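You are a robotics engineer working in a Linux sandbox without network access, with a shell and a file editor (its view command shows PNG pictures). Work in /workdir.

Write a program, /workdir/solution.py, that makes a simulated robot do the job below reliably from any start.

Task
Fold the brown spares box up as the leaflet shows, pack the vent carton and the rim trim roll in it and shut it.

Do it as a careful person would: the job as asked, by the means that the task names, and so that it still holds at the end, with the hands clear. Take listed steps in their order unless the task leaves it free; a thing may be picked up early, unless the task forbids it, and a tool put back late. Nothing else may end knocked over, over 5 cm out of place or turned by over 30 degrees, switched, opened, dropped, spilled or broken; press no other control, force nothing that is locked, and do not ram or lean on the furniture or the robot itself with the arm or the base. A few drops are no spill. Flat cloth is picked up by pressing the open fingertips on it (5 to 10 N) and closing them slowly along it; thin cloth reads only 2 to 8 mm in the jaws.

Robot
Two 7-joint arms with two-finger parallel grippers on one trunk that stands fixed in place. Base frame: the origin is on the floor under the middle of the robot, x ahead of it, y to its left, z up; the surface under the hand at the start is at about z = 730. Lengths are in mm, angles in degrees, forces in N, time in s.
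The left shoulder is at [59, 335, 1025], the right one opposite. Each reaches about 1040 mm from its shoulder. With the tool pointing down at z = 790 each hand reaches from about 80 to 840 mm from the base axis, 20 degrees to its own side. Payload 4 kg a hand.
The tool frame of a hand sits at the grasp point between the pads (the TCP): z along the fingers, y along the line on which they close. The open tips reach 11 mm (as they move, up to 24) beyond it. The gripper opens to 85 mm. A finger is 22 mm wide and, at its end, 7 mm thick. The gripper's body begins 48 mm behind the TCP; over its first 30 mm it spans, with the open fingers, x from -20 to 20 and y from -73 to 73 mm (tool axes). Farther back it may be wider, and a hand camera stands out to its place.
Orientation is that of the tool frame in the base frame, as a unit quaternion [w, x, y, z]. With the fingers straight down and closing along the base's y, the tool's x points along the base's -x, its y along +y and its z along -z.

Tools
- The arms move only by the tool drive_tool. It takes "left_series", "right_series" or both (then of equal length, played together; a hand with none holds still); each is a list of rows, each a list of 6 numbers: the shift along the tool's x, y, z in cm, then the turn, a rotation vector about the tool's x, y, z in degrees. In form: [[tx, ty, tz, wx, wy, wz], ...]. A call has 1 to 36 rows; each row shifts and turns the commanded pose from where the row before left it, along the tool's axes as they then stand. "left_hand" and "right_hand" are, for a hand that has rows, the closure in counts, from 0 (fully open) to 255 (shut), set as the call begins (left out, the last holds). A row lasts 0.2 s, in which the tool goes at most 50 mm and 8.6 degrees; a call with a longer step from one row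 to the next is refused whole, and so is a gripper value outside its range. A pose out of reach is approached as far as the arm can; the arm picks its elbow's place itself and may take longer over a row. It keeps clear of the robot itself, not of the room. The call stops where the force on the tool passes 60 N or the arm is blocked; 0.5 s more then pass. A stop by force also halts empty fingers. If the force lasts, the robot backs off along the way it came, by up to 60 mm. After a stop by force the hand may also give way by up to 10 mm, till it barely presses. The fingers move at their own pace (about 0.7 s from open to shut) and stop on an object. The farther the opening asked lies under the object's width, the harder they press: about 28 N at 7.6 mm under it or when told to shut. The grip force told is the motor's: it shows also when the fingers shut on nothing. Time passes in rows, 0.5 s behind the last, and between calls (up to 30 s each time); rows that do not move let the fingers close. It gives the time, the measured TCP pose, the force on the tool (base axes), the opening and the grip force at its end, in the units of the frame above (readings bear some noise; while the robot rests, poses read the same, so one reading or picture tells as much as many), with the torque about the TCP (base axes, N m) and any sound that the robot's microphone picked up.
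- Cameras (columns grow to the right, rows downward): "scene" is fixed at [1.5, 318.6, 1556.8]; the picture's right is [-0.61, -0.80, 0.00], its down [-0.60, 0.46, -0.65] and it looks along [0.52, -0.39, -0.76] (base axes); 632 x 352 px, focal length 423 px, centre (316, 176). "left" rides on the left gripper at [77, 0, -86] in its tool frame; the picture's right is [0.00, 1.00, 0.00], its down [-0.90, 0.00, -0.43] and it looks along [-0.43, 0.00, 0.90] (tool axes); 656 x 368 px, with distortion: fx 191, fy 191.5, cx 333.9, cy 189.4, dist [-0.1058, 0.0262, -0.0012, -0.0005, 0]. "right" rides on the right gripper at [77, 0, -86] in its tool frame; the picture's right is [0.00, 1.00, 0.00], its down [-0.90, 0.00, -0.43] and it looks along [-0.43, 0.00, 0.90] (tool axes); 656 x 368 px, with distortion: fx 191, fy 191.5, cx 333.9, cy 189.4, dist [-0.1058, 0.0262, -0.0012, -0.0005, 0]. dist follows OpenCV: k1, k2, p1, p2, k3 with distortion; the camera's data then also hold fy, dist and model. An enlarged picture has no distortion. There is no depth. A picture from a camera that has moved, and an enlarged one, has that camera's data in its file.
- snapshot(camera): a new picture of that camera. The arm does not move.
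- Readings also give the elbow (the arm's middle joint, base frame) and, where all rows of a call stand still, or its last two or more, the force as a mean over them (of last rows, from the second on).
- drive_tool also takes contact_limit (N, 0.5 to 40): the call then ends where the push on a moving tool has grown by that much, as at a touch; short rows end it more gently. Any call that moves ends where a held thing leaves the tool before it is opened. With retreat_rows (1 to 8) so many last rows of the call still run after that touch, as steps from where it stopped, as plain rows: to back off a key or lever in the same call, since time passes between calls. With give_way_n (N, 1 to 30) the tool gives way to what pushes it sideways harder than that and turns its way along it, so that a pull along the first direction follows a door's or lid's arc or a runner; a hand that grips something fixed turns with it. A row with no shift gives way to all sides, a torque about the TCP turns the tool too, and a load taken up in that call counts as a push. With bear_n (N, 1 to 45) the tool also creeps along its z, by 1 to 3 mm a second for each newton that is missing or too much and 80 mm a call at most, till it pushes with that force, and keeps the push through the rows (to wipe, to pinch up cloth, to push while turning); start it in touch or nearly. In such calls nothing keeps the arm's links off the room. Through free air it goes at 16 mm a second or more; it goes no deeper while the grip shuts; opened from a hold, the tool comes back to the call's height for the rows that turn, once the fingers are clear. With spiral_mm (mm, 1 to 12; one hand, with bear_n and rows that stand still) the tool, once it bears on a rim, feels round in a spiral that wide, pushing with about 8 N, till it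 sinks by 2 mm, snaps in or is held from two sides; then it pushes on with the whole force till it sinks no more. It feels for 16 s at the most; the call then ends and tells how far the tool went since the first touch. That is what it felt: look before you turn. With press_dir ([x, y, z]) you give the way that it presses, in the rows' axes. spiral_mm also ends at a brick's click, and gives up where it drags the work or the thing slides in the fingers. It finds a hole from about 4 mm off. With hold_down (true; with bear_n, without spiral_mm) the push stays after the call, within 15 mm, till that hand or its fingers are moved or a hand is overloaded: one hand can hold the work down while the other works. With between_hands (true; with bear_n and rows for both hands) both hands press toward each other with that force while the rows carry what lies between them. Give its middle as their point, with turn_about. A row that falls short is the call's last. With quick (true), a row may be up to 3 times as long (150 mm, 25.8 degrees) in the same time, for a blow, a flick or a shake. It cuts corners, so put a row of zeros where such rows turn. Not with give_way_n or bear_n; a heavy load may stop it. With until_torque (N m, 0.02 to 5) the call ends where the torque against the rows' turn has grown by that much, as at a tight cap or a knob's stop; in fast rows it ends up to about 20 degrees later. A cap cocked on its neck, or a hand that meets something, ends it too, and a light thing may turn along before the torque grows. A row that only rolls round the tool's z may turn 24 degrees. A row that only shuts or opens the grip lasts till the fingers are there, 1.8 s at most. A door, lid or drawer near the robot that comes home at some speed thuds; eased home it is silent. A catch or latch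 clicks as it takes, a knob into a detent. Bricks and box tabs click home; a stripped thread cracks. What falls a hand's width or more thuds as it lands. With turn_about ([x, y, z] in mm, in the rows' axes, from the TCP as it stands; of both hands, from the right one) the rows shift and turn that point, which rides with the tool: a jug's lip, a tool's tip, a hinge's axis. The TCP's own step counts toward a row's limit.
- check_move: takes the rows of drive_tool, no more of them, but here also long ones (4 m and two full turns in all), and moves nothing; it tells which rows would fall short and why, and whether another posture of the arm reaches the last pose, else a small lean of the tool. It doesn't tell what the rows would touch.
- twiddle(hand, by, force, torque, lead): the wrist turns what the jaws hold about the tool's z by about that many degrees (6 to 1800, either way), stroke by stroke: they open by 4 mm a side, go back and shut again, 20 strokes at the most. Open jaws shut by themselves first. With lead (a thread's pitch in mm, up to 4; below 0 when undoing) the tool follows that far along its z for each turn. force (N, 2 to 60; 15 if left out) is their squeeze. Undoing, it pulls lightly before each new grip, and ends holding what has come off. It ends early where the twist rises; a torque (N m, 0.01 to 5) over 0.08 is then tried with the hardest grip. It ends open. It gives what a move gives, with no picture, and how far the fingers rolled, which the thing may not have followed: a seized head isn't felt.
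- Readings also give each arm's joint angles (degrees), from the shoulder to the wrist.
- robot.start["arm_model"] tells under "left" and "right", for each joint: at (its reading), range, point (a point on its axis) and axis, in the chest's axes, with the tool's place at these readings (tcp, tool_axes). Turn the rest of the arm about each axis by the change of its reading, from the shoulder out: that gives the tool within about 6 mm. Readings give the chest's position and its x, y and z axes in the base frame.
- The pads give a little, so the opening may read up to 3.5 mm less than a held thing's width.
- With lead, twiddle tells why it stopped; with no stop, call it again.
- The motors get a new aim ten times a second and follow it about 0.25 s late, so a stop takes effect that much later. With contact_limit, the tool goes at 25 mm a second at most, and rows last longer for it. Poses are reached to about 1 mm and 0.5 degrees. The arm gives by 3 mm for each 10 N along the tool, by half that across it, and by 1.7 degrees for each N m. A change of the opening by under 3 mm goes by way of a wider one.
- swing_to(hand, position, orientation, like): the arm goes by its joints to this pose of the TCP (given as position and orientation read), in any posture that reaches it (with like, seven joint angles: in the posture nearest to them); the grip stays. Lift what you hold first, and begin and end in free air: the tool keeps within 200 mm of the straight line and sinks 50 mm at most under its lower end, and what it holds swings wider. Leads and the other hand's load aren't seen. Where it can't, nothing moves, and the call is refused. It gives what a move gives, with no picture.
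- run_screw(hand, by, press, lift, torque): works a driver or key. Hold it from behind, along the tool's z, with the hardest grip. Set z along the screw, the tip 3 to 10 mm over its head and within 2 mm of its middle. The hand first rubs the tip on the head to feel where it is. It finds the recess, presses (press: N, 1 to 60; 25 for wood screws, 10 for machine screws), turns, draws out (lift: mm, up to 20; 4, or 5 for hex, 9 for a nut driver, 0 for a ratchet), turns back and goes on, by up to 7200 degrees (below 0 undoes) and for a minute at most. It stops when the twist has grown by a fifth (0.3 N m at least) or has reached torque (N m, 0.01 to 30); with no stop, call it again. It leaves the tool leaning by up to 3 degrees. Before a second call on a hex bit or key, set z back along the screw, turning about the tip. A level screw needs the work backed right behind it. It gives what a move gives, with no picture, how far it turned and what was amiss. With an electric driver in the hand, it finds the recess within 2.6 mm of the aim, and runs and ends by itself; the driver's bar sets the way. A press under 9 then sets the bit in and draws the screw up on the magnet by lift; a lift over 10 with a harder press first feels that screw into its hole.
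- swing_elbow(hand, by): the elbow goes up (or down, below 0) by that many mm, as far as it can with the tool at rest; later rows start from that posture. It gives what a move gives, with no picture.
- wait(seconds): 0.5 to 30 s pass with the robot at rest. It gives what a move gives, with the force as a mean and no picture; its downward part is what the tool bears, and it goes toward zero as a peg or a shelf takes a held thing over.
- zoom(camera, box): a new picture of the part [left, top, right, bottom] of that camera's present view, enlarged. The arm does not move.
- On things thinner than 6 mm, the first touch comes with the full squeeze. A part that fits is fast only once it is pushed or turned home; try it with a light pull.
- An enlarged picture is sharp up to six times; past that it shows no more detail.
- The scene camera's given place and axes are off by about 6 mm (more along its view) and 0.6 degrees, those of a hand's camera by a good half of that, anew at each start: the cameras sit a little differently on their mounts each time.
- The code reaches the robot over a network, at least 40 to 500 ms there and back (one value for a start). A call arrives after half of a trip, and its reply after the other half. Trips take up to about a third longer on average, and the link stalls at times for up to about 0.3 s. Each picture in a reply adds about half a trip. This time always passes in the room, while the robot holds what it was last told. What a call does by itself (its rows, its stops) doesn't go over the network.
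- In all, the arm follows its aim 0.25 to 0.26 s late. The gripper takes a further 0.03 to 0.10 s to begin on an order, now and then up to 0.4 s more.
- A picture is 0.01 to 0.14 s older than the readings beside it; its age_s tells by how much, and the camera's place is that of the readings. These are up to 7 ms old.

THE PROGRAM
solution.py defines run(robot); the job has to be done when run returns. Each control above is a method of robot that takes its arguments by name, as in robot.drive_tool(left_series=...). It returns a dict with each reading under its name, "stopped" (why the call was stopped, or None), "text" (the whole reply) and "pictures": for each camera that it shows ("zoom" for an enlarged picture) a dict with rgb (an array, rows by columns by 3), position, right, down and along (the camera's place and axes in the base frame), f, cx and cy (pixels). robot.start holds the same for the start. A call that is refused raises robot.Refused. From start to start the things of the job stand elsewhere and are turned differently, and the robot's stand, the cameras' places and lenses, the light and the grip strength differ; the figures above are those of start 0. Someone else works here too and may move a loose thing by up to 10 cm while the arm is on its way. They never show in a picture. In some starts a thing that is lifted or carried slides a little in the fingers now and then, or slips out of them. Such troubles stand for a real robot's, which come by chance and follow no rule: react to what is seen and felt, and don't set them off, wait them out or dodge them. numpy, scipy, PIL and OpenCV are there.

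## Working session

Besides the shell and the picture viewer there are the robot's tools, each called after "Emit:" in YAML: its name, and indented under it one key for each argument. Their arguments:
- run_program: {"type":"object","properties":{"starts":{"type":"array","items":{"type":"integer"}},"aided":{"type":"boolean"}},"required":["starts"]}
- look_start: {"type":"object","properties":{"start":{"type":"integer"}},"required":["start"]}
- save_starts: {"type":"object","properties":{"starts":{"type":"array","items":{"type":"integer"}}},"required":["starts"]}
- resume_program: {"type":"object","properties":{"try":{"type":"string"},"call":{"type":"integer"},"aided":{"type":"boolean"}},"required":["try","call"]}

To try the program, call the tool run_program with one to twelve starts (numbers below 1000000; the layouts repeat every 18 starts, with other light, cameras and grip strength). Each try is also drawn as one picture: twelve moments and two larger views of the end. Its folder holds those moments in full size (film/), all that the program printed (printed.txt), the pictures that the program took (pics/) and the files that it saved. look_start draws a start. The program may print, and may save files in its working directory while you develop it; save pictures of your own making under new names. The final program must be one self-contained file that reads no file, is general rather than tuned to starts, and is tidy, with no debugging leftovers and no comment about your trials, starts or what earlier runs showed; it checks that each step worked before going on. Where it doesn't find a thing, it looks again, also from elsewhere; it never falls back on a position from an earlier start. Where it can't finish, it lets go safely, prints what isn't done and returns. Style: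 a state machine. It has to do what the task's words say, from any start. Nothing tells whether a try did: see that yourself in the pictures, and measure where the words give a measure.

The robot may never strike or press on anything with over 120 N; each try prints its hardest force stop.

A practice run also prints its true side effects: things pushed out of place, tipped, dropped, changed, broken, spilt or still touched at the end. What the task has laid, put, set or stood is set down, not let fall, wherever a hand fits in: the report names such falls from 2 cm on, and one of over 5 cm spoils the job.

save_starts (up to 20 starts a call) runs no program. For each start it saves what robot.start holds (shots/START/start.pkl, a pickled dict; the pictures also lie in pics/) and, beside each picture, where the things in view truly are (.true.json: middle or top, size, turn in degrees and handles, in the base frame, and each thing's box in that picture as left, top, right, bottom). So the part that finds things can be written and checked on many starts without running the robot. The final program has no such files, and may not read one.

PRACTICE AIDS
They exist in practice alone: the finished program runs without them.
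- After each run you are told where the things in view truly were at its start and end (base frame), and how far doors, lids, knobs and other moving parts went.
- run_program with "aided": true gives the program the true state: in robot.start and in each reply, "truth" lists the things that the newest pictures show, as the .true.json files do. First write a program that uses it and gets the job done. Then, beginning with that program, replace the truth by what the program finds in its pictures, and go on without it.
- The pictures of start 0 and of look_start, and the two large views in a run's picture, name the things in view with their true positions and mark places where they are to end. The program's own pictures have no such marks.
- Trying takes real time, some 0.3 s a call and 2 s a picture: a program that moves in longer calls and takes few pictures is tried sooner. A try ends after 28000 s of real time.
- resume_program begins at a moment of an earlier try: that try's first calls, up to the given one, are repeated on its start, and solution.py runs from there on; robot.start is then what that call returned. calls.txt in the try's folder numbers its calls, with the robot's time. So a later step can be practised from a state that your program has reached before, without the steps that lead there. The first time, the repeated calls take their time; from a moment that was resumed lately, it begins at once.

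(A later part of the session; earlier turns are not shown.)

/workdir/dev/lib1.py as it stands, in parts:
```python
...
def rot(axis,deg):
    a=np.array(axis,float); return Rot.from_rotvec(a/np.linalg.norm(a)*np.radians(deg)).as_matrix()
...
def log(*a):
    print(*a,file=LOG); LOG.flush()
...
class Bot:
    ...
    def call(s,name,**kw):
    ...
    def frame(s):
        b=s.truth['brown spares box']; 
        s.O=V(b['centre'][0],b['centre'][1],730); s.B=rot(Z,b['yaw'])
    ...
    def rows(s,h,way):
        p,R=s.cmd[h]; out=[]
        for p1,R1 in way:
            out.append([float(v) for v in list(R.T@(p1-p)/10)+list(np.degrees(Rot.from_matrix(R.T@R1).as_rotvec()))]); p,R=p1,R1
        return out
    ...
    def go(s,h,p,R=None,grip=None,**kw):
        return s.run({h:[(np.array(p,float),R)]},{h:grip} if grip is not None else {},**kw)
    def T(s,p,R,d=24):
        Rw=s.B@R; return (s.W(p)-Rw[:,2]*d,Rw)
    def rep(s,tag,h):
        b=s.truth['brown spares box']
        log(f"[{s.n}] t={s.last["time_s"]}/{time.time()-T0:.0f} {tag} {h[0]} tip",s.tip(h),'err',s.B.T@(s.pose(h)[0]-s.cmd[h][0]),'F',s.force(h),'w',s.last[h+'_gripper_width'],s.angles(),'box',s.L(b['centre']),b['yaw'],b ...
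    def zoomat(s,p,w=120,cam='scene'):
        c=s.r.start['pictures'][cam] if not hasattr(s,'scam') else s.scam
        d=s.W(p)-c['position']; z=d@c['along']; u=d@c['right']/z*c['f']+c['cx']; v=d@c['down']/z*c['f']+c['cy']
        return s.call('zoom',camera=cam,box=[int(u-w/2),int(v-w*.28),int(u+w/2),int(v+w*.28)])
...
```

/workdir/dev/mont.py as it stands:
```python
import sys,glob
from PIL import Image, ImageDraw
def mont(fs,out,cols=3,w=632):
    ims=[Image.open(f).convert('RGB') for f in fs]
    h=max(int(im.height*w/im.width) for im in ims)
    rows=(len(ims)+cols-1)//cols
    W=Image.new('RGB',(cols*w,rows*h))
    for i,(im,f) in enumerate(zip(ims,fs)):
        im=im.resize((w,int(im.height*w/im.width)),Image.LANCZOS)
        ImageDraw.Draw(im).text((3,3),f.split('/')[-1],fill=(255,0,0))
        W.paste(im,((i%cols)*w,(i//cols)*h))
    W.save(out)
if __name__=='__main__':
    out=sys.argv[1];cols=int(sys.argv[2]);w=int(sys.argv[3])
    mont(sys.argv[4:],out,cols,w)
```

View /workdir/m1.png

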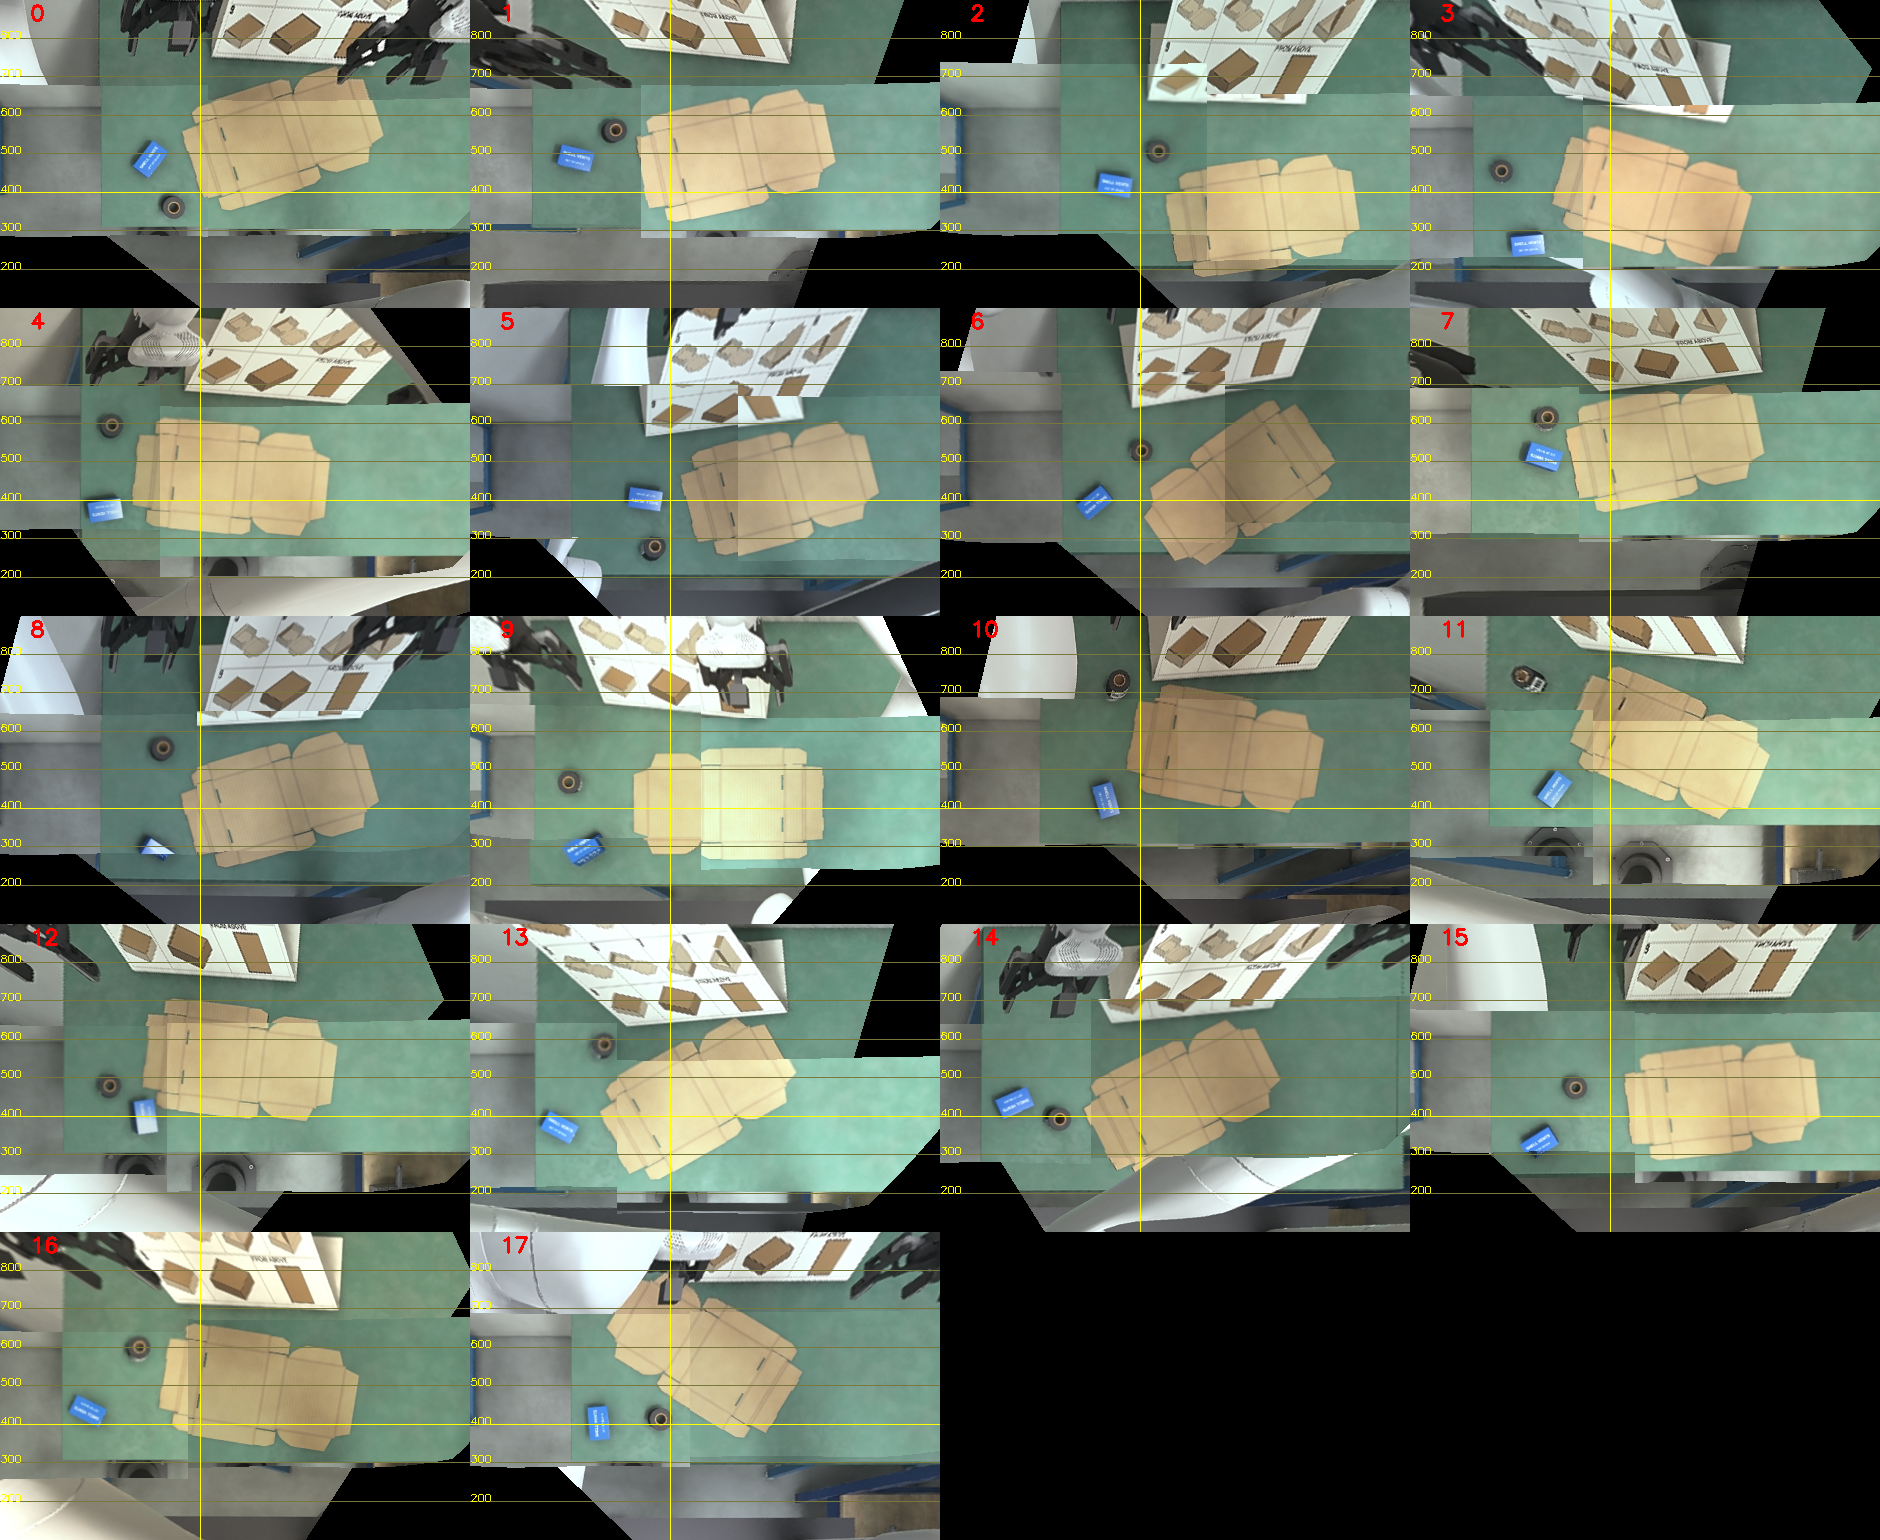

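```bash
cd /workdir; cat dev/lib1.py > solution.py; cat >> solution.py <<'E'
def run(robot):
    b=Bot(robot); b.frame()
    R0=np.diag([1.,-1,-1])
    RL=rot(X,28)@rot(Z,90)@R0
    def ang(): return b.truth['brown spares box right side']['now']
    r=b.run({'right':[b.T([160,10,100],R0),b.T([160,10,8],R0)],'left':[b.T([-45,-15,150],RL,11),b.T([-45,-15,14],RL,11)]},{'left':0,'right':255})
    r=b.run({'left':[b.cmd['left']]*6},bear_n=35,hold_down=True,press_dir=list(map(float,RL.T@-Z))); b.rep('bear','left')
    log(b.last['left_joint angles'],b.last['right_joint angles'])
    b.frame()
    def C(x,z,y=10): return b.T([x+11,y,z],R0)
    r=b.run({'right':[C(147,-1.5),C(147,-1.5),C(132,-1.5)]},step=5); b.rep('edge','right')
    def arc(th,r,m=-1.5):
        t=np.radians(th); return C(96.5+r*np.cos(t)-m*np.sin(t),1.5+r*np.sin(t)+m*np.cos(t))
    for ths in [(5,10),(15,20),(27,35),(45,55)]:
        r=b.run({'right':[arc(th,np.interp(th,[0,15,35,55],[35.5,36,40,40]),-2.5) for th in ths]},step=5); b.rep('th%d'%ths[-1],'right')
    for ths in [(70,85),(100,120),(135,150),(160,),(170,),(180,)]:
        r=b.run({'right':[arc(th,np.interp(th,[55,90,150],[40,33,36]),-1.5) for th in ths]},step=8); b.rep('th%d'%ths[-1],'right')
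    b.zoomat([50,0,0],200)
    b.go('right',b.cmd['right'][0]-Z*6); b.rep('press','right')
    r=b.run({'right':[arc(150,36),arc(120,40),arc(90,52),C(120,70)]},step=12); b.rep('rel','right'); b.rep('hold','left')
    # self-clearance probe
    for x in [60,40,20,0,-20]:
        r=b.call('check_move',right_series=b.rows('right',[b.T([x,10,70],R0)])); log(x,r['text'][:300])
    b.call('snapshot',camera='left')
    b.call('wait',seconds=3); b.rep('   wait','right')
E
```

```text
(no output)
```

Emit:
run_program:
  starts: [4]
  aided: true

```text
start 4: the program ran to its end; ended at 32 s after 23 calls; force stops 0; side effects: none; picture: runs/012_start4/film.png
truly, at the start (base frame, mm): brown spares box middle [466.0, -7.0, 731.0], turned 174.0 degrees; vent carton middle [385.0, 251.0, 744.0], turned 99.0 degrees; brown spares box inside top [466.0, -9.0, 733.0], turned 174.0 degrees; rim trim roll middle [594.0, 234.0, 740.0], turned 11.0 degrees; brown spares box inner wall middle [482.0, 147.0, 731.0], turned to 0.0 degrees (shut 90.0, open 0.0); brown spares box back wall middle [456.0, -111.0, 731.0], turned to -0.0 degrees (shut 90.0, open 0.0); brown spares box wall top middle [479.0, 122.0, 731.0], turned to -0.0 degrees (shut 90.0, open 0.0); brown spares box front wall middle [477.0, 96.0, 731.0], turned to -0.0 degrees (shut 90.0, open 0.0); brown spares box lid middle [446.0, -210.0, 731.0], turned to 0.0 degrees (shut 90.0, open 0.0); brown spares box right back ear middle [337.0, -98.0, 731.0], turned to 0.0 degrees (shut 90.0, open 0.0); brown spares box left front ear middle [595.0, 87.0, 731.0], turned to -0.0 degrees (shut 90.0, open 0.0); brown spares box left back ear middle [574.0, -123.0, 731.0], turned to 0.0 degrees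 (shut 90.0, open 0.0); brown spares box right side middle [348.0, 5.0, 731.0], turned to 0.0 degrees (shut 90.0, open 0.0); brown spares box right lid wing middle [337.0, -201.0, 731.0], turned to 0.0 degrees (shut 90.0, open 0.0); brown spares box left side middle [585.0, -19.0, 731.0], turned to 0.0 degrees (shut 90.0, open 0.0); brown spares box left lid wing middle [554.0, -224.0, 731.0], turned to 0.0 degrees (shut 90.0, open 0.0)
truly, at the end (base frame, mm): brown spares box middle [466.0, -7.0, 731.0], turned 174.0 degrees; vent carton middle [385.0, 251.0, 744.0], turned 99.0 degrees; brown spares box inside top [466.0, -9.0, 733.0], turned 174.0 degrees; rim trim roll middle [594.0, 234.0, 740.0], turned 11.0 degrees; brown spares box inner wall middle [482.0, 147.0, 731.0], turned to 0.0 degrees (shut 90.0, open 0.0); brown spares box wall top middle [479.0, 122.0, 731.0], turned to -0.0 degrees (shut 90.0, open 0.0); brown spares box left front ear middle [595.0, 87.0, 731.0], turned to -0.0 degrees (shut 90.0, open 0.0); brown spares box front wall middle [477.0, 96.0, 731.0], turned to -0.0 degrees (shut 90.0, open 0.0); brown spares box right side middle [348.0, 5.0, 731.0], turned to 0.0 degrees (shut 90.0, open 0.0); brown spares box right back ear middle [337.0, -98.0, 731.0], turned to 0.0 degrees (shut 90.0, open 0.0); brown spares box back wall middle [456.0, -111.0, 731.0], turned to -0.0 degrees (shut 90.0, open 0.0); brown spares box right front ear middle [359.0, 111.0, 731.0], turned to -0.0 degrees (shut 90.0, open 0.0); brown spares box left side middle [585.0, -19.0, 731.0], turned to 0.0 degrees (shut 90.0, open 0.0); brown spares box right lid wing middle [337.0, -201.0, 731.0], turned to 0.0 degrees (shut 90.0, open 0.0); brown spares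 box lid middle [446.0, -210.0, 731.0], turned to 0.0 degrees (shut 90.0, open 0.0); brown spares box left back ear middle [574.0, -123.0, 731.0], turned to 0.0 degrees (shut 90.0, open 0.0)
truly, parts that move: brown spares box inner wall turns from 90 (shut) to 0 (open) degrees: 0 at the start, 0 to 0 on the way, 0 at the end; brown spares box back wall turns from 90 (shut) to 0 (open) degrees: -0 at the start, -0 to -0 on the way, -0 at the end; brown spares box wall top turns from 90 (shut) to 0 (open) degrees: -0 at the start, -0 to -0 on the way, -0 at the end; brown spares box front wall turns from 90 (shut) to 0 (open) degrees: -0 at the start, -0 to -0 on the way, -0 at the end; brown spares box lid turns from 90 (shut) to 0 (open) degrees: 0 at the start, 0 to 0 on the way, 0 at the end; brown spares box right back ear turns from 90 (shut) to 0 (open) degrees: 0 at the start, 0 to 0 on the way, 0 at the end; brown spares box left front ear turns from 90 (shut) to 0 (open) degrees: -0 at the start, -0 to -0 on the way, -0 at the end; brown spares box left back ear turns from 90 (shut) to 0 (open) degrees: 0 at the start, 0 to 0 on the way, 0 at the end
```

```bash
cd /workdir; d=$(ls -d runs/* | tail -1); cat $d/log.txt | cut -c1-330; python3 dev/mont.py m1.png 3 632 $d/pics/0[1-9]*.png
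```

```text
   TEXT left hand out of reach, approached as far as the arm can: row 5 (row 5: the arm would meet the other arm; short by 18.0 mm and 5.0 degrees)
   TEXT the right forearm leant on something, up to 15 N
   TEXT the left upper arm leant on something, up to 16 N
[2] t=7.1/7 bear l tip [ -53.7 -201.6  166.5] err [0. 0. 0.] F [ 0.4  0.1 -0.9] w 85.3  box [0. 0. 1.] 174.0 0
[47.5, 65.4, 94.0, 83.6, -70.1, 107.4, -175.3] [1.2, 61.8, -93.6, 102.4, 61.5, 87.5, 71.8]
   TEXT the right wrist leant on something, up to 23 N
[3] t=9.5/9 edge r tip [ 99.9  35.1 149.7] err [-43.1  24.9 151.2] F [ 1.3 -0.5 -0.2] w 0.0  box [0. 0. 1.] 174.0 0
   TEXT the right wrist leant on something, up to 14 N
[4] t=10.6/10 th10 r tip [ 99.3  36.2 155.2] err [-44.   26.1 149.9] F [ 0.2  2.2 -0.7] w 0.0  box [0. 0. 1.] 174.0 0
   TEXT the right wrist leant on something, up to 14 N
[5] t=11.8/12 th20 r tip [ 98.3  35.9 162. ] err [-44.8  25.8 150.2] F [ 0.1 -0.4  0.3] w 0.0  box [0. 0. 1.] 174.0 0
   TEXT the right wrist leant on something, up to 12 N
[6] t=13.5/13 th35 r tip [ 96.8  34.3 173.6] err [-45.   24.3 151.2] F [-0.4 -0.4  0.7] w 0.0  box [0. 0. 1.] 174.0 0
   TEXT the right wrist leant on something, up to 10 N
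[7] t=15.0/14 th55 r tip [ 88.9  34.1 183.4] err [-43.7  24.1 150.6] F [ 0.1 -0.3  0.1] w 0.0  box [0. 0. 1.] 174.0 0
[8] t=16.5/15 th85 r tip [ 68.9  32.7 186.8] err [-43.2  22.7 151.6] F [-0.5  0.6 -1. ] w 0.0  box [0. 0. 1.] 174.0 0
[9] t=18.0/17 th120 r tip [ 47.3  32.5 183. ] err [-44.4  22.5 150.9] F [-0.1  0.6  0.6] w 0.0  box [0. 0. 1.] 174.0 0
[10] t=19.6/18 th150 r tip [ 32.8  32.2 171.6] err [-44.4  22.2 150.8] F [ 0.7 -0.  -0.2] w 0.0  box [0. 0. 1.] 174.0 0
[11] t=20.5/19 th160 r tip [ 29.8  31.9 166.2] err [-44.5  21.9 151. ] F [ 0.1 -0.2  0.3] w 0.0  box [0. 0. 1.] 174.0 0
[12] t=21.4/20 th170 r tip [ 27.4  32.7 161. ] err [-45.   22.7 151.8] F [ 0.1  0.1 -0.2] w 0.0  box [0. 0. 1.] 174.0 0
[13] t=22.4/20 th180 r tip [ 27.2  32.  154.7] err [-44.4  22.  151.7] F [-0.3  0.6  0. ] w 0.0  box [0. 0. 1.] 174.0 0
[15] t=23.6/22 press r tip [ 27.4  31.7 148.8] err [-44.2  21.7 151.8] F [-0.7 -0.3  0.9] w 0.0  box [0. 0. 1.] 174.0 0
   TEXT right hand out of reach, approached as far as the arm can: row 10 (row 10: the arm would meet the other arm; short by 9.0 mm and 0.0 degrees)
[16] t=26.3/24 rel r tip [ 70.   33.  208.6] err [-61.1  23.  138.6] F [-0.4 -0.3  0.3] w 0.0  box [0. 0. 1.] 174.0 0
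[16] t=26.3/24 hold l tip [ -56.9 -203.6  151.4] err [ -3.2  -1.9 -15.1] F [-0.6 -0.2  0.3] w 85.3  box [0. 0. 1.] 174.0 0
60 every row is in reach
40 every row is in reach
20 every row is in reach
0 every row is in reach
-20 every row is in reach
[23] t=31.5/29    wait r tip [ 69.8  33.1 208.4] err [-61.3  23.1 138.4] F [ 0.1  0.8 -0.6] w 0.0  box [0. 0. 1.] 174.0 0
```

View /workdir/m1.png

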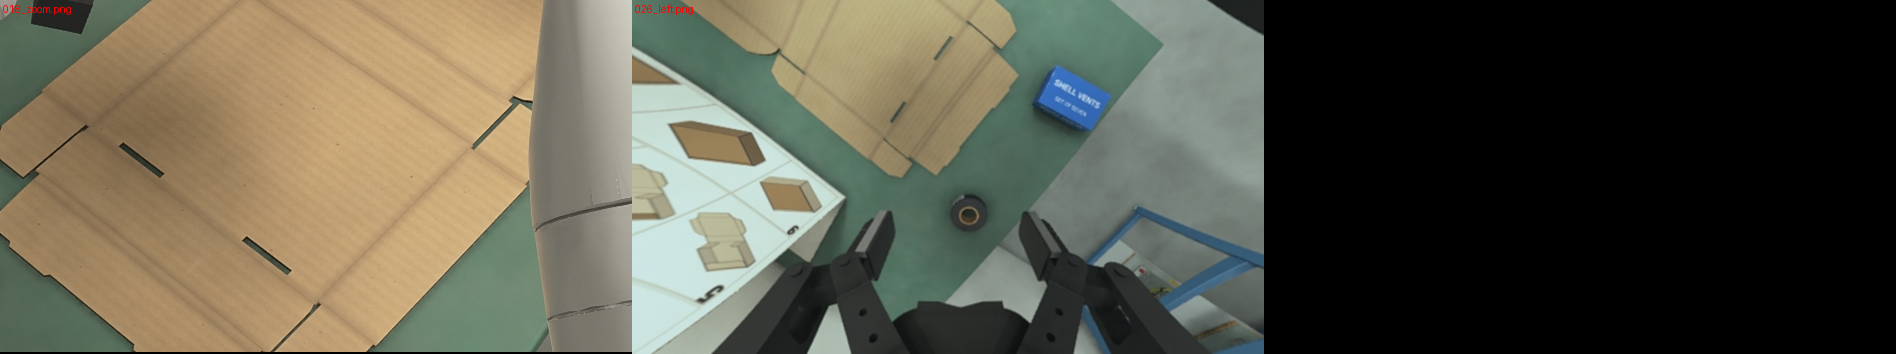

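```bash
cd /workdir; python3 - <<'E'
import pickle
for i in range(18):
    d=pickle.load(open(f'shots/{i}/start.pkl','rb'))
    print(i,d['left_joint angles'],d['left_elbow'],'|',d['right_joint angles'],d['right_elbow'],d['left_orientation'],d['right_orientation'])
E
```

```text
0 [-7.4, 30.9, -43.5, 79.6, 21.3, 77.8, 143.5] [268.8, 366.6, 1390.3] | [-16.5, 31.2, -48.7, 89.4, 24.4, 70.5, 143.6] [262.6, -397.6, 1385.1] [0.001, -0.001, 1.0, 0.0] [0.001, 0.0, 1.0, 0.0]
1 [31.5, 31.1, 51.5, 88.3, -25.0, 72.8, -156.5] [252.0, 219.6, 1380.4] | [-9.6, 31.0, -46.2, 79.9, 22.3, 78.4, 143.1] [269.4, -372.8, 1385.8] [0.0, 0.0, 1.0, 0.0] [0.0, 0.0, 1.0, 0.0]
2 [16.5, 35.2, -24.9, 57.2, 14.0, 90.2, 142.8] [292.4, 270.0, 1369.6] | [32.6, 23.1, 65.9, 89.3, -21.2, 81.4, -145.2] [208.1, -247.8, 1409.5] [0.0, 0.0, 1.0, 0.0] [0.0, 0.0, 1.0, 0.0]
3 [-35.0, 26.8, -64.5, 88.6, 24.4, 80.0, 148.6] [204.8, 441.7, 1402.2] | [0.0, 21.0, -39.0, 85.4, 13.3, 78.2, 140.2] [210.1, -337.6, 1416.7] [0.001, -0.001, 1.0, 0.0] [0.001, 0.0, 1.0, 0.0]
4 [37.5, 35.3, 61.2, 83.1, -30.9, 79.7, -155.3] [262.2, 185.3, 1364.6] | [13.2, 21.6, -25.7, 79.0, 9.3, 81.4, 141.3] [210.4, -302.4, 1414.0] [0.001, 0.0, 1.0, 0.0] [0.0, 0.0, 1.0, 0.0]
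5 [9.1, 34.1, -30.2, 69.2, 16.6, 80.8, 142.3] [288.3, 298.4, 1374.0] | [21.9, 25.8, 60.2, 84.9, -22.4, 82.1, -141.2] [236.9, -267.0, 1400.0] [0.0, -0.001, 1.0, 0.0] [0.001, -0.001, 1.0, 0.0]
6 [14.9, 36.1, -29.2, 57.0, 16.6, 90.4, 140.8] [299.9, 273.1, 1364.7] | [0.8, 35.5, 37.3, 77.1, -21.4, 74.4, -143.0] [308.0, -332.0, 1363.8] [0.0, -0.001, 1.0, -0.001] [0.0, 0.0, 1.0, 0.0]
7 [-37.8, 47.6, -80.2, 81.2, 46.7, 88.8, 140.9] [294.4, 525.0, 1310.8] | [-3.7, 31.4, -39.5, 79.1, 19.9, 76.4, 143.8] [275.3, -349.7, 1385.4] [0.0, 0.0, 1.0, 0.0] [0.001, -0.002, 1.0, 0.001]
8 [-12.7, 28.0, -41.3, 88.6, 19.1, 70.7, 148.4] [245.7, 379.1, 1396.3] | [-14.2, 32.4, -50.0, 85.6, 25.3, 73.8, 141.5] [273.4, -394.8, 1381.2] [0.0, 0.0, 1.0, 0.0] [0.0, 0.0, 1.0, 0.0]
9 [7.5, 35.0, -29.7, 76.7, 17.3, 72.8, 142.1] [295.9, 304.8, 1370.4] | [-39.1, 39.4, -82.5, 91.8, 39.3, 83.8, 133.7] [257.1, -506.0, 1354.6] [0.0, 0.0, 1.0, 0.0] [0.001, 0.0, 1.0, 0.0]
10 [1.6, 33.4, -37.2, 75.0, 19.9, 78.0, 141.7] [287.5, 330.7, 1379.8] | [37.0, 30.8, 60.7, 86.6, -27.1, 78.4, -154.3] [240.8, -203.8, 1383.5] [0.0, 0.0, 1.0, 0.0] [0.001, -0.001, 1.0, 0.0]
11 [-13.5, 27.5, -42.8, 86.4, 19.1, 73.6, 148.5] [243.4, 380.4, 1401.8] | [1.1, 22.1, -39.4, 84.5, 14.1, 78.4, 138.8] [218.1, -337.0, 1415.3] [0.0, 0.0, 1.0, 0.0] [0.0, 0.0, 1.0, 0.0]
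12 [138.8, -49.1, 83.9, 94.5, 48.7, 91.7, 123.8] [304.8, 527.4, 1303.9] | [15.1, 22.4, -24.4, 78.3, 9.2, 81.2, 140.7] [213.9, -298.2, 1415.8] [0.0, 0.0, 1.0, 0.0] [0.0, 0.0, 1.0, 0.0]
13 [-43.2, 29.1, -74.7, 90.2, 28.3, 82.4, 146.5] [199.9, 475.1, 1398.1] | [41.1, 19.8, -4.7, 87.4, 1.8, 72.8, 134.0] [171.2, -239.3, 1420.4] [0.001, 0.0, 1.0, 0.0] [0.002, 0.0, 1.0, -0.001]
14 [36.9, 33.6, 71.5, 94.0, -32.7, 76.5, -140.2] [254.9, 195.5, 1370.8] | [2.1, 33.4, -39.0, 70.5, 20.3, 82.8, 141.3] [288.2, -327.0, 1375.8] [0.0, 0.0, 1.0, 0.0] [0.0, -0.001, 1.0, 0.001]
15 [5.0, 32.1, -29.3, 77.7, 15.7, 74.2, 145.1] [280.4, 316.2, 1382.8] | [-36.4, 34.0, -77.9, 84.8, 33.2, 87.5, 139.4] [236.2, -475.8, 1375.5] [0.0, 0.0, 1.0, 0.0] [0.001, 0.0, 1.0, 0.0]
16 [-27.2, 30.3, -59.7, 90.1, 26.9, 75.2, 143.8] [241.0, 431.8, 1394.2] | [-10.3, 32.0, -47.4, 81.4, 23.7, 76.7, 141.9] [274.7, -374.1, 1382.3] [0.0, -0.001, 1.0, 0.0] [0.001, 0.0, 1.0, 0.0]
17 [-0.7, 29.8, -34.5, 77.2, 16.8, 78.0, 146.3] [266.6, 339.2, 1391.9] | [-23.7, 36.4, -56.1, 80.8, 30.2, 78.6, 147.0] [281.7, -437.6, 1364.6] [0.0, 0.0, 1.0, 0.0] [0.0, 0.0, 1.0, 0.0]
```

View /workdir/runs/012_start4/film.png

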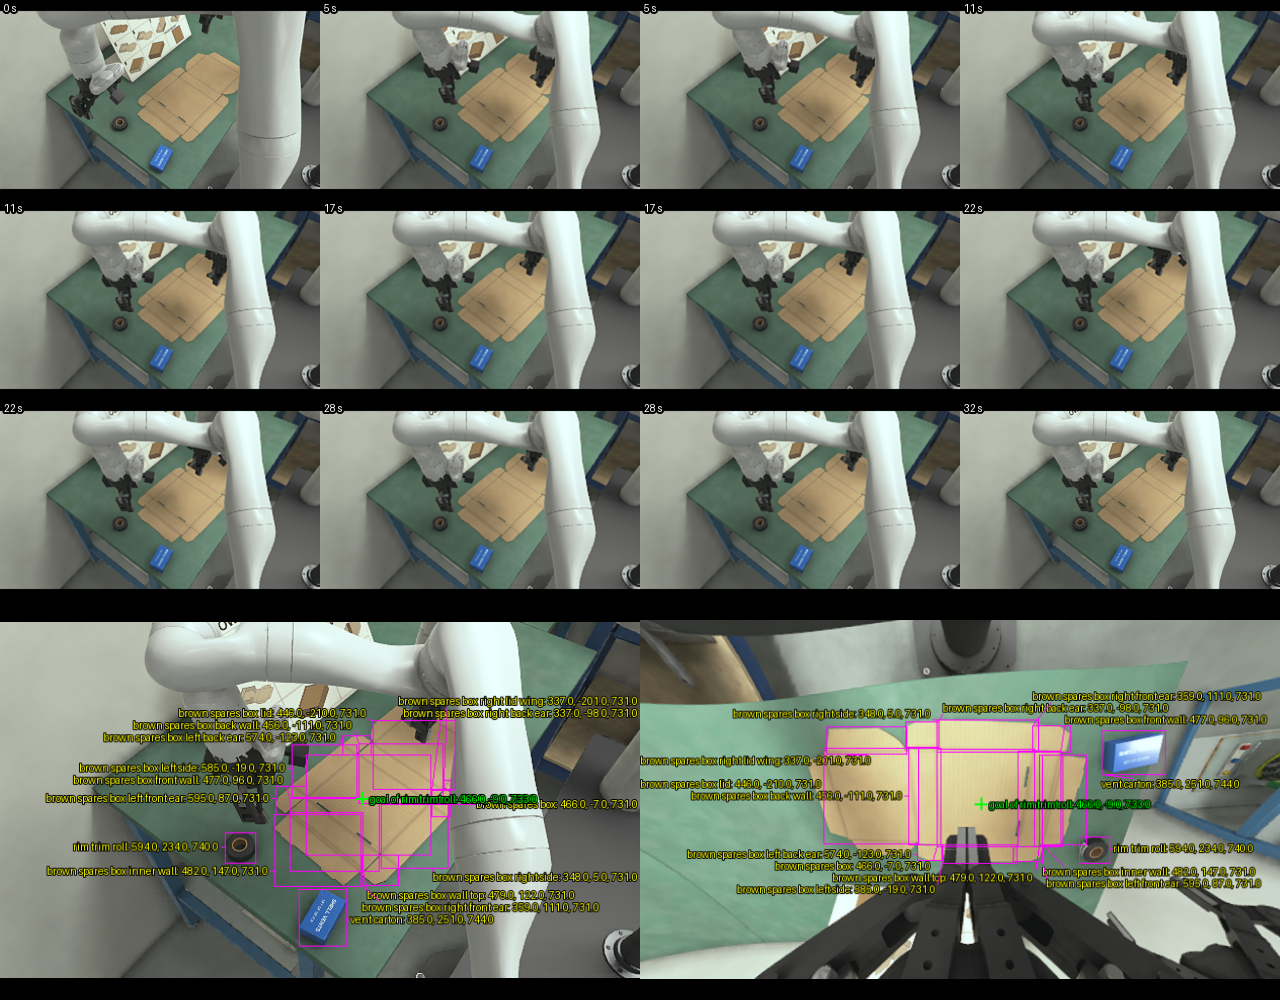

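```bash
cd /workdir; ls; ls dev runs; cat dev/lib1.py
```

```text
dev
m1.png
m2.png
pics
runs
shots
solution.py
start0
tab.py
dev:
geo.py
lib0.py
lib1.py
mont.py
top.py

runs:
002_start0
003_start0
004_start0
005_start0
006_start0
007_start0
008_start0
009_start0
010_start0
011_start0
012_start4
import numpy as np, json, time
from scipy.spatial.transform import Rotation as Rot
from PIL import Image
np.set_printoptions(precision=1,suppress=True,linewidth=200)
def q2R(q): return Rot.from_quat([q[1],q[2],q[3],q[0]]).as_matrix()
def R2q(R):
    q=Rot.from_matrix(R).as_quat(); return [float(q[3]),float(q[0]),float(q[1]),float(q[2])]
def rot(axis,deg):
    a=np.array(axis,float); return Rot.from_rotvec(a/np.linalg.norm(a)*np.radians(deg)).as_matrix()
X,Y,Z=np.eye(3)
DOWN=np.diag([-1.,1,-1])
def V(*a): return np.array(a,float)
T0=time.time();LOG=open('log.txt','w')
def log(*a):
    print(*a,file=LOG); LOG.flush()
SH={'back wall':'BW','right back ear':'RBE','left back ear':'LBE','right front ear':'RFE','left front ear':'LFE','right side':'RS','left side':'LS','lid':'LID','right lid wing':'RW','left lid wing':'LW','front wall':'FW','wall top':'WT','inner wall':'IW','lid flap':'FL'}
class Bot:
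    def __init__(s,robot):
        s.r=robot; s.last=robot.start; s.truth={}; s.n=0; s.upd(robot.start)
        s.cmd={h:s.pose(h) for h in('left','right')}
    def upd(s,r):
        s.fresh=set()
        for t in r.get('truth') or []: s.truth[t['name']]=t; s.fresh.add(t['name'])
    def call(s,name,**kw):
        r=getattr(s.r,name)(**kw); s.n+=1; s.upd(r)
        if 'left_position' in r:
            s.last=r
            for l in r['text'].split('\n'):
                if not l.startswith(('time_s','left_','right_','chest','stopped in row')) and 'joints allow' not in l: log('   TEXT',l[:300])
            for k in r:
                if k.startswith(('left_','right_')) and k.split('_',1)[1] not in('position','orientation','force','ft_torque','gripper_width','grasp_force','joint angles','elbow','mean force','still pressing with'): log('   KEY',k,r[k])
        return r
    def angles(s):
        return ' '.join(f"{v}={s.truth['brown spares box '+k]['now']:.0f}{'' if 'brown spares box '+k in s.fresh else '?'}" for k,v in SH.items() if 'brown spares box '+k in s.truth and abs(s.truth['brown spares box '+k]['now'])>0.5)
    def frame(s):
        b=s.truth['brown spares box']; 
        s.O=V(b['centre'][0],b['centre'][1],730); s.B=rot(Z,b['yaw'])
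    def W(s,p): return s.O+s.B@np.array(p,float)
    def L(s,p): return s.B.T@(np.array(p,float)-s.O)
    def pose(s,h): return np.array(s.last[h+'_position'],float),q2R(s.last[h+'_orientation'])
    def tip(s,h,d=24):
        p,R=s.pose(h); return s.L(p+R[:,2]*d)
    def force(s,h): return s.B.T@np.array(s.last[h+'_force'])
    def sync(s,h): s.cmd[h]=s.pose(h)
    def rows(s,h,way):
        p,R=s.cmd[h]; out=[]
        for p1,R1 in way:
            out.append([float(v) for v in list(R.T@(p1-p)/10)+list(np.degrees(Rot.from_matrix(R.T@R1).as_rotvec()))]); p,R=p1,R1
        return out
    def dense(s,h,way,step=40,astep=8):
        p0,R0=s.cmd[h]; out=[]
        for p1,R1 in way:
            if R1 is None: R1=R0
            rv=Rot.from_matrix(R0.T@R1).as_rotvec()
            n=int(max(1,np.ceil(np.linalg.norm(p1-p0)/step-1e-6),np.ceil(np.degrees(np.linalg.norm(rv))/astep-1e-6)))
            for i in range(1,n+1): out.append((p0+(p1-p0)*i/n,R0@Rot.from_rotvec(rv*i/n).as_matrix()))
            p0,R0=p1,R1
        return out
    def run(s,ways,grip={},step=40,astep=8,**kw):
        D={h:s.dense(h,w,step,astep) for h,w in ways.items()}
        n=max(len(d) for d in D.values())
        for h in D: D[h]+= [D[h][-1]]*(n-len(D[h]))
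        for i in range(0,n,36):
            a={}
            for h in D:
                a[h+'_series']=s.rows(h,D[h][i:i+36])
                if h in grip: a[h+'_hand']=int(grip[h])
            r=s.call('drive_tool',**a,**kw)
            for h in D: s.cmd[h]=D[h][i:i+36][-1]
            if r['stopped'] or 'bear_n' in kw:
                if r['stopped']: log('   STOP',r['stopped'])
                for h in D: s.sync(h)
                if r['stopped']: break
        return r
    def go(s,h,p,R=None,grip=None,**kw):
        return s.run({h:[(np.array(p,float),R)]},{h:grip} if grip is not None else {},**kw)
    def T(s,p,R,d=24):
        Rw=s.B@R; return (s.W(p)-Rw[:,2]*d,Rw)
    def rep(s,tag,h):
        b=s.truth['brown spares box']
        log(f"[{s.n}] t={s.last["time_s"]}/{time.time()-T0:.0f} {tag} {h[0]} tip",s.tip(h),'err',s.B.T@(s.pose(h)[0]-s.cmd[h][0]),'F',s.force(h),'w',s.last[h+'_gripper_width'],s.angles(),'box',s.L(b['centre']),b['yaw'],b['tilt'])
    def zoomat(s,p,w=120,cam='scene'):
        c=s.r.start['pictures'][cam] if not hasattr(s,'scam') else s.scam
        d=s.W(p)-c['position']; z=d@c['along']; u=d@c['right']/z*c['f']+c['cx']; v=d@c['down']/z*c['f']+c['cy']
        return s.call('zoom',camera=cam,box=[int(u-w/2),int(v-w*.28),int(u+w/2),int(v+w*.28)])
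def proj(c,P):
    d=np.asarray(P,float)-c['position']; z=d@c['along']; x=d@c['right']/z; y=d@c['down']/z
    if 'dist' in c:
        k1,k2,p1,p2,k3=c['dist']; r2=x*x+y*y; g=1+k1*r2+k2*r2*r2+k3*r2**3
        x,y=x*g+2*p1*x*y+p2*(r2+2*x*x),y*g+p1*(r2+2*y*y)+2*p2*x*y
    return np.stack([x*c['f']+c['cx'],y*c.get('fy',c['f'])+c['cy']],-1)
```

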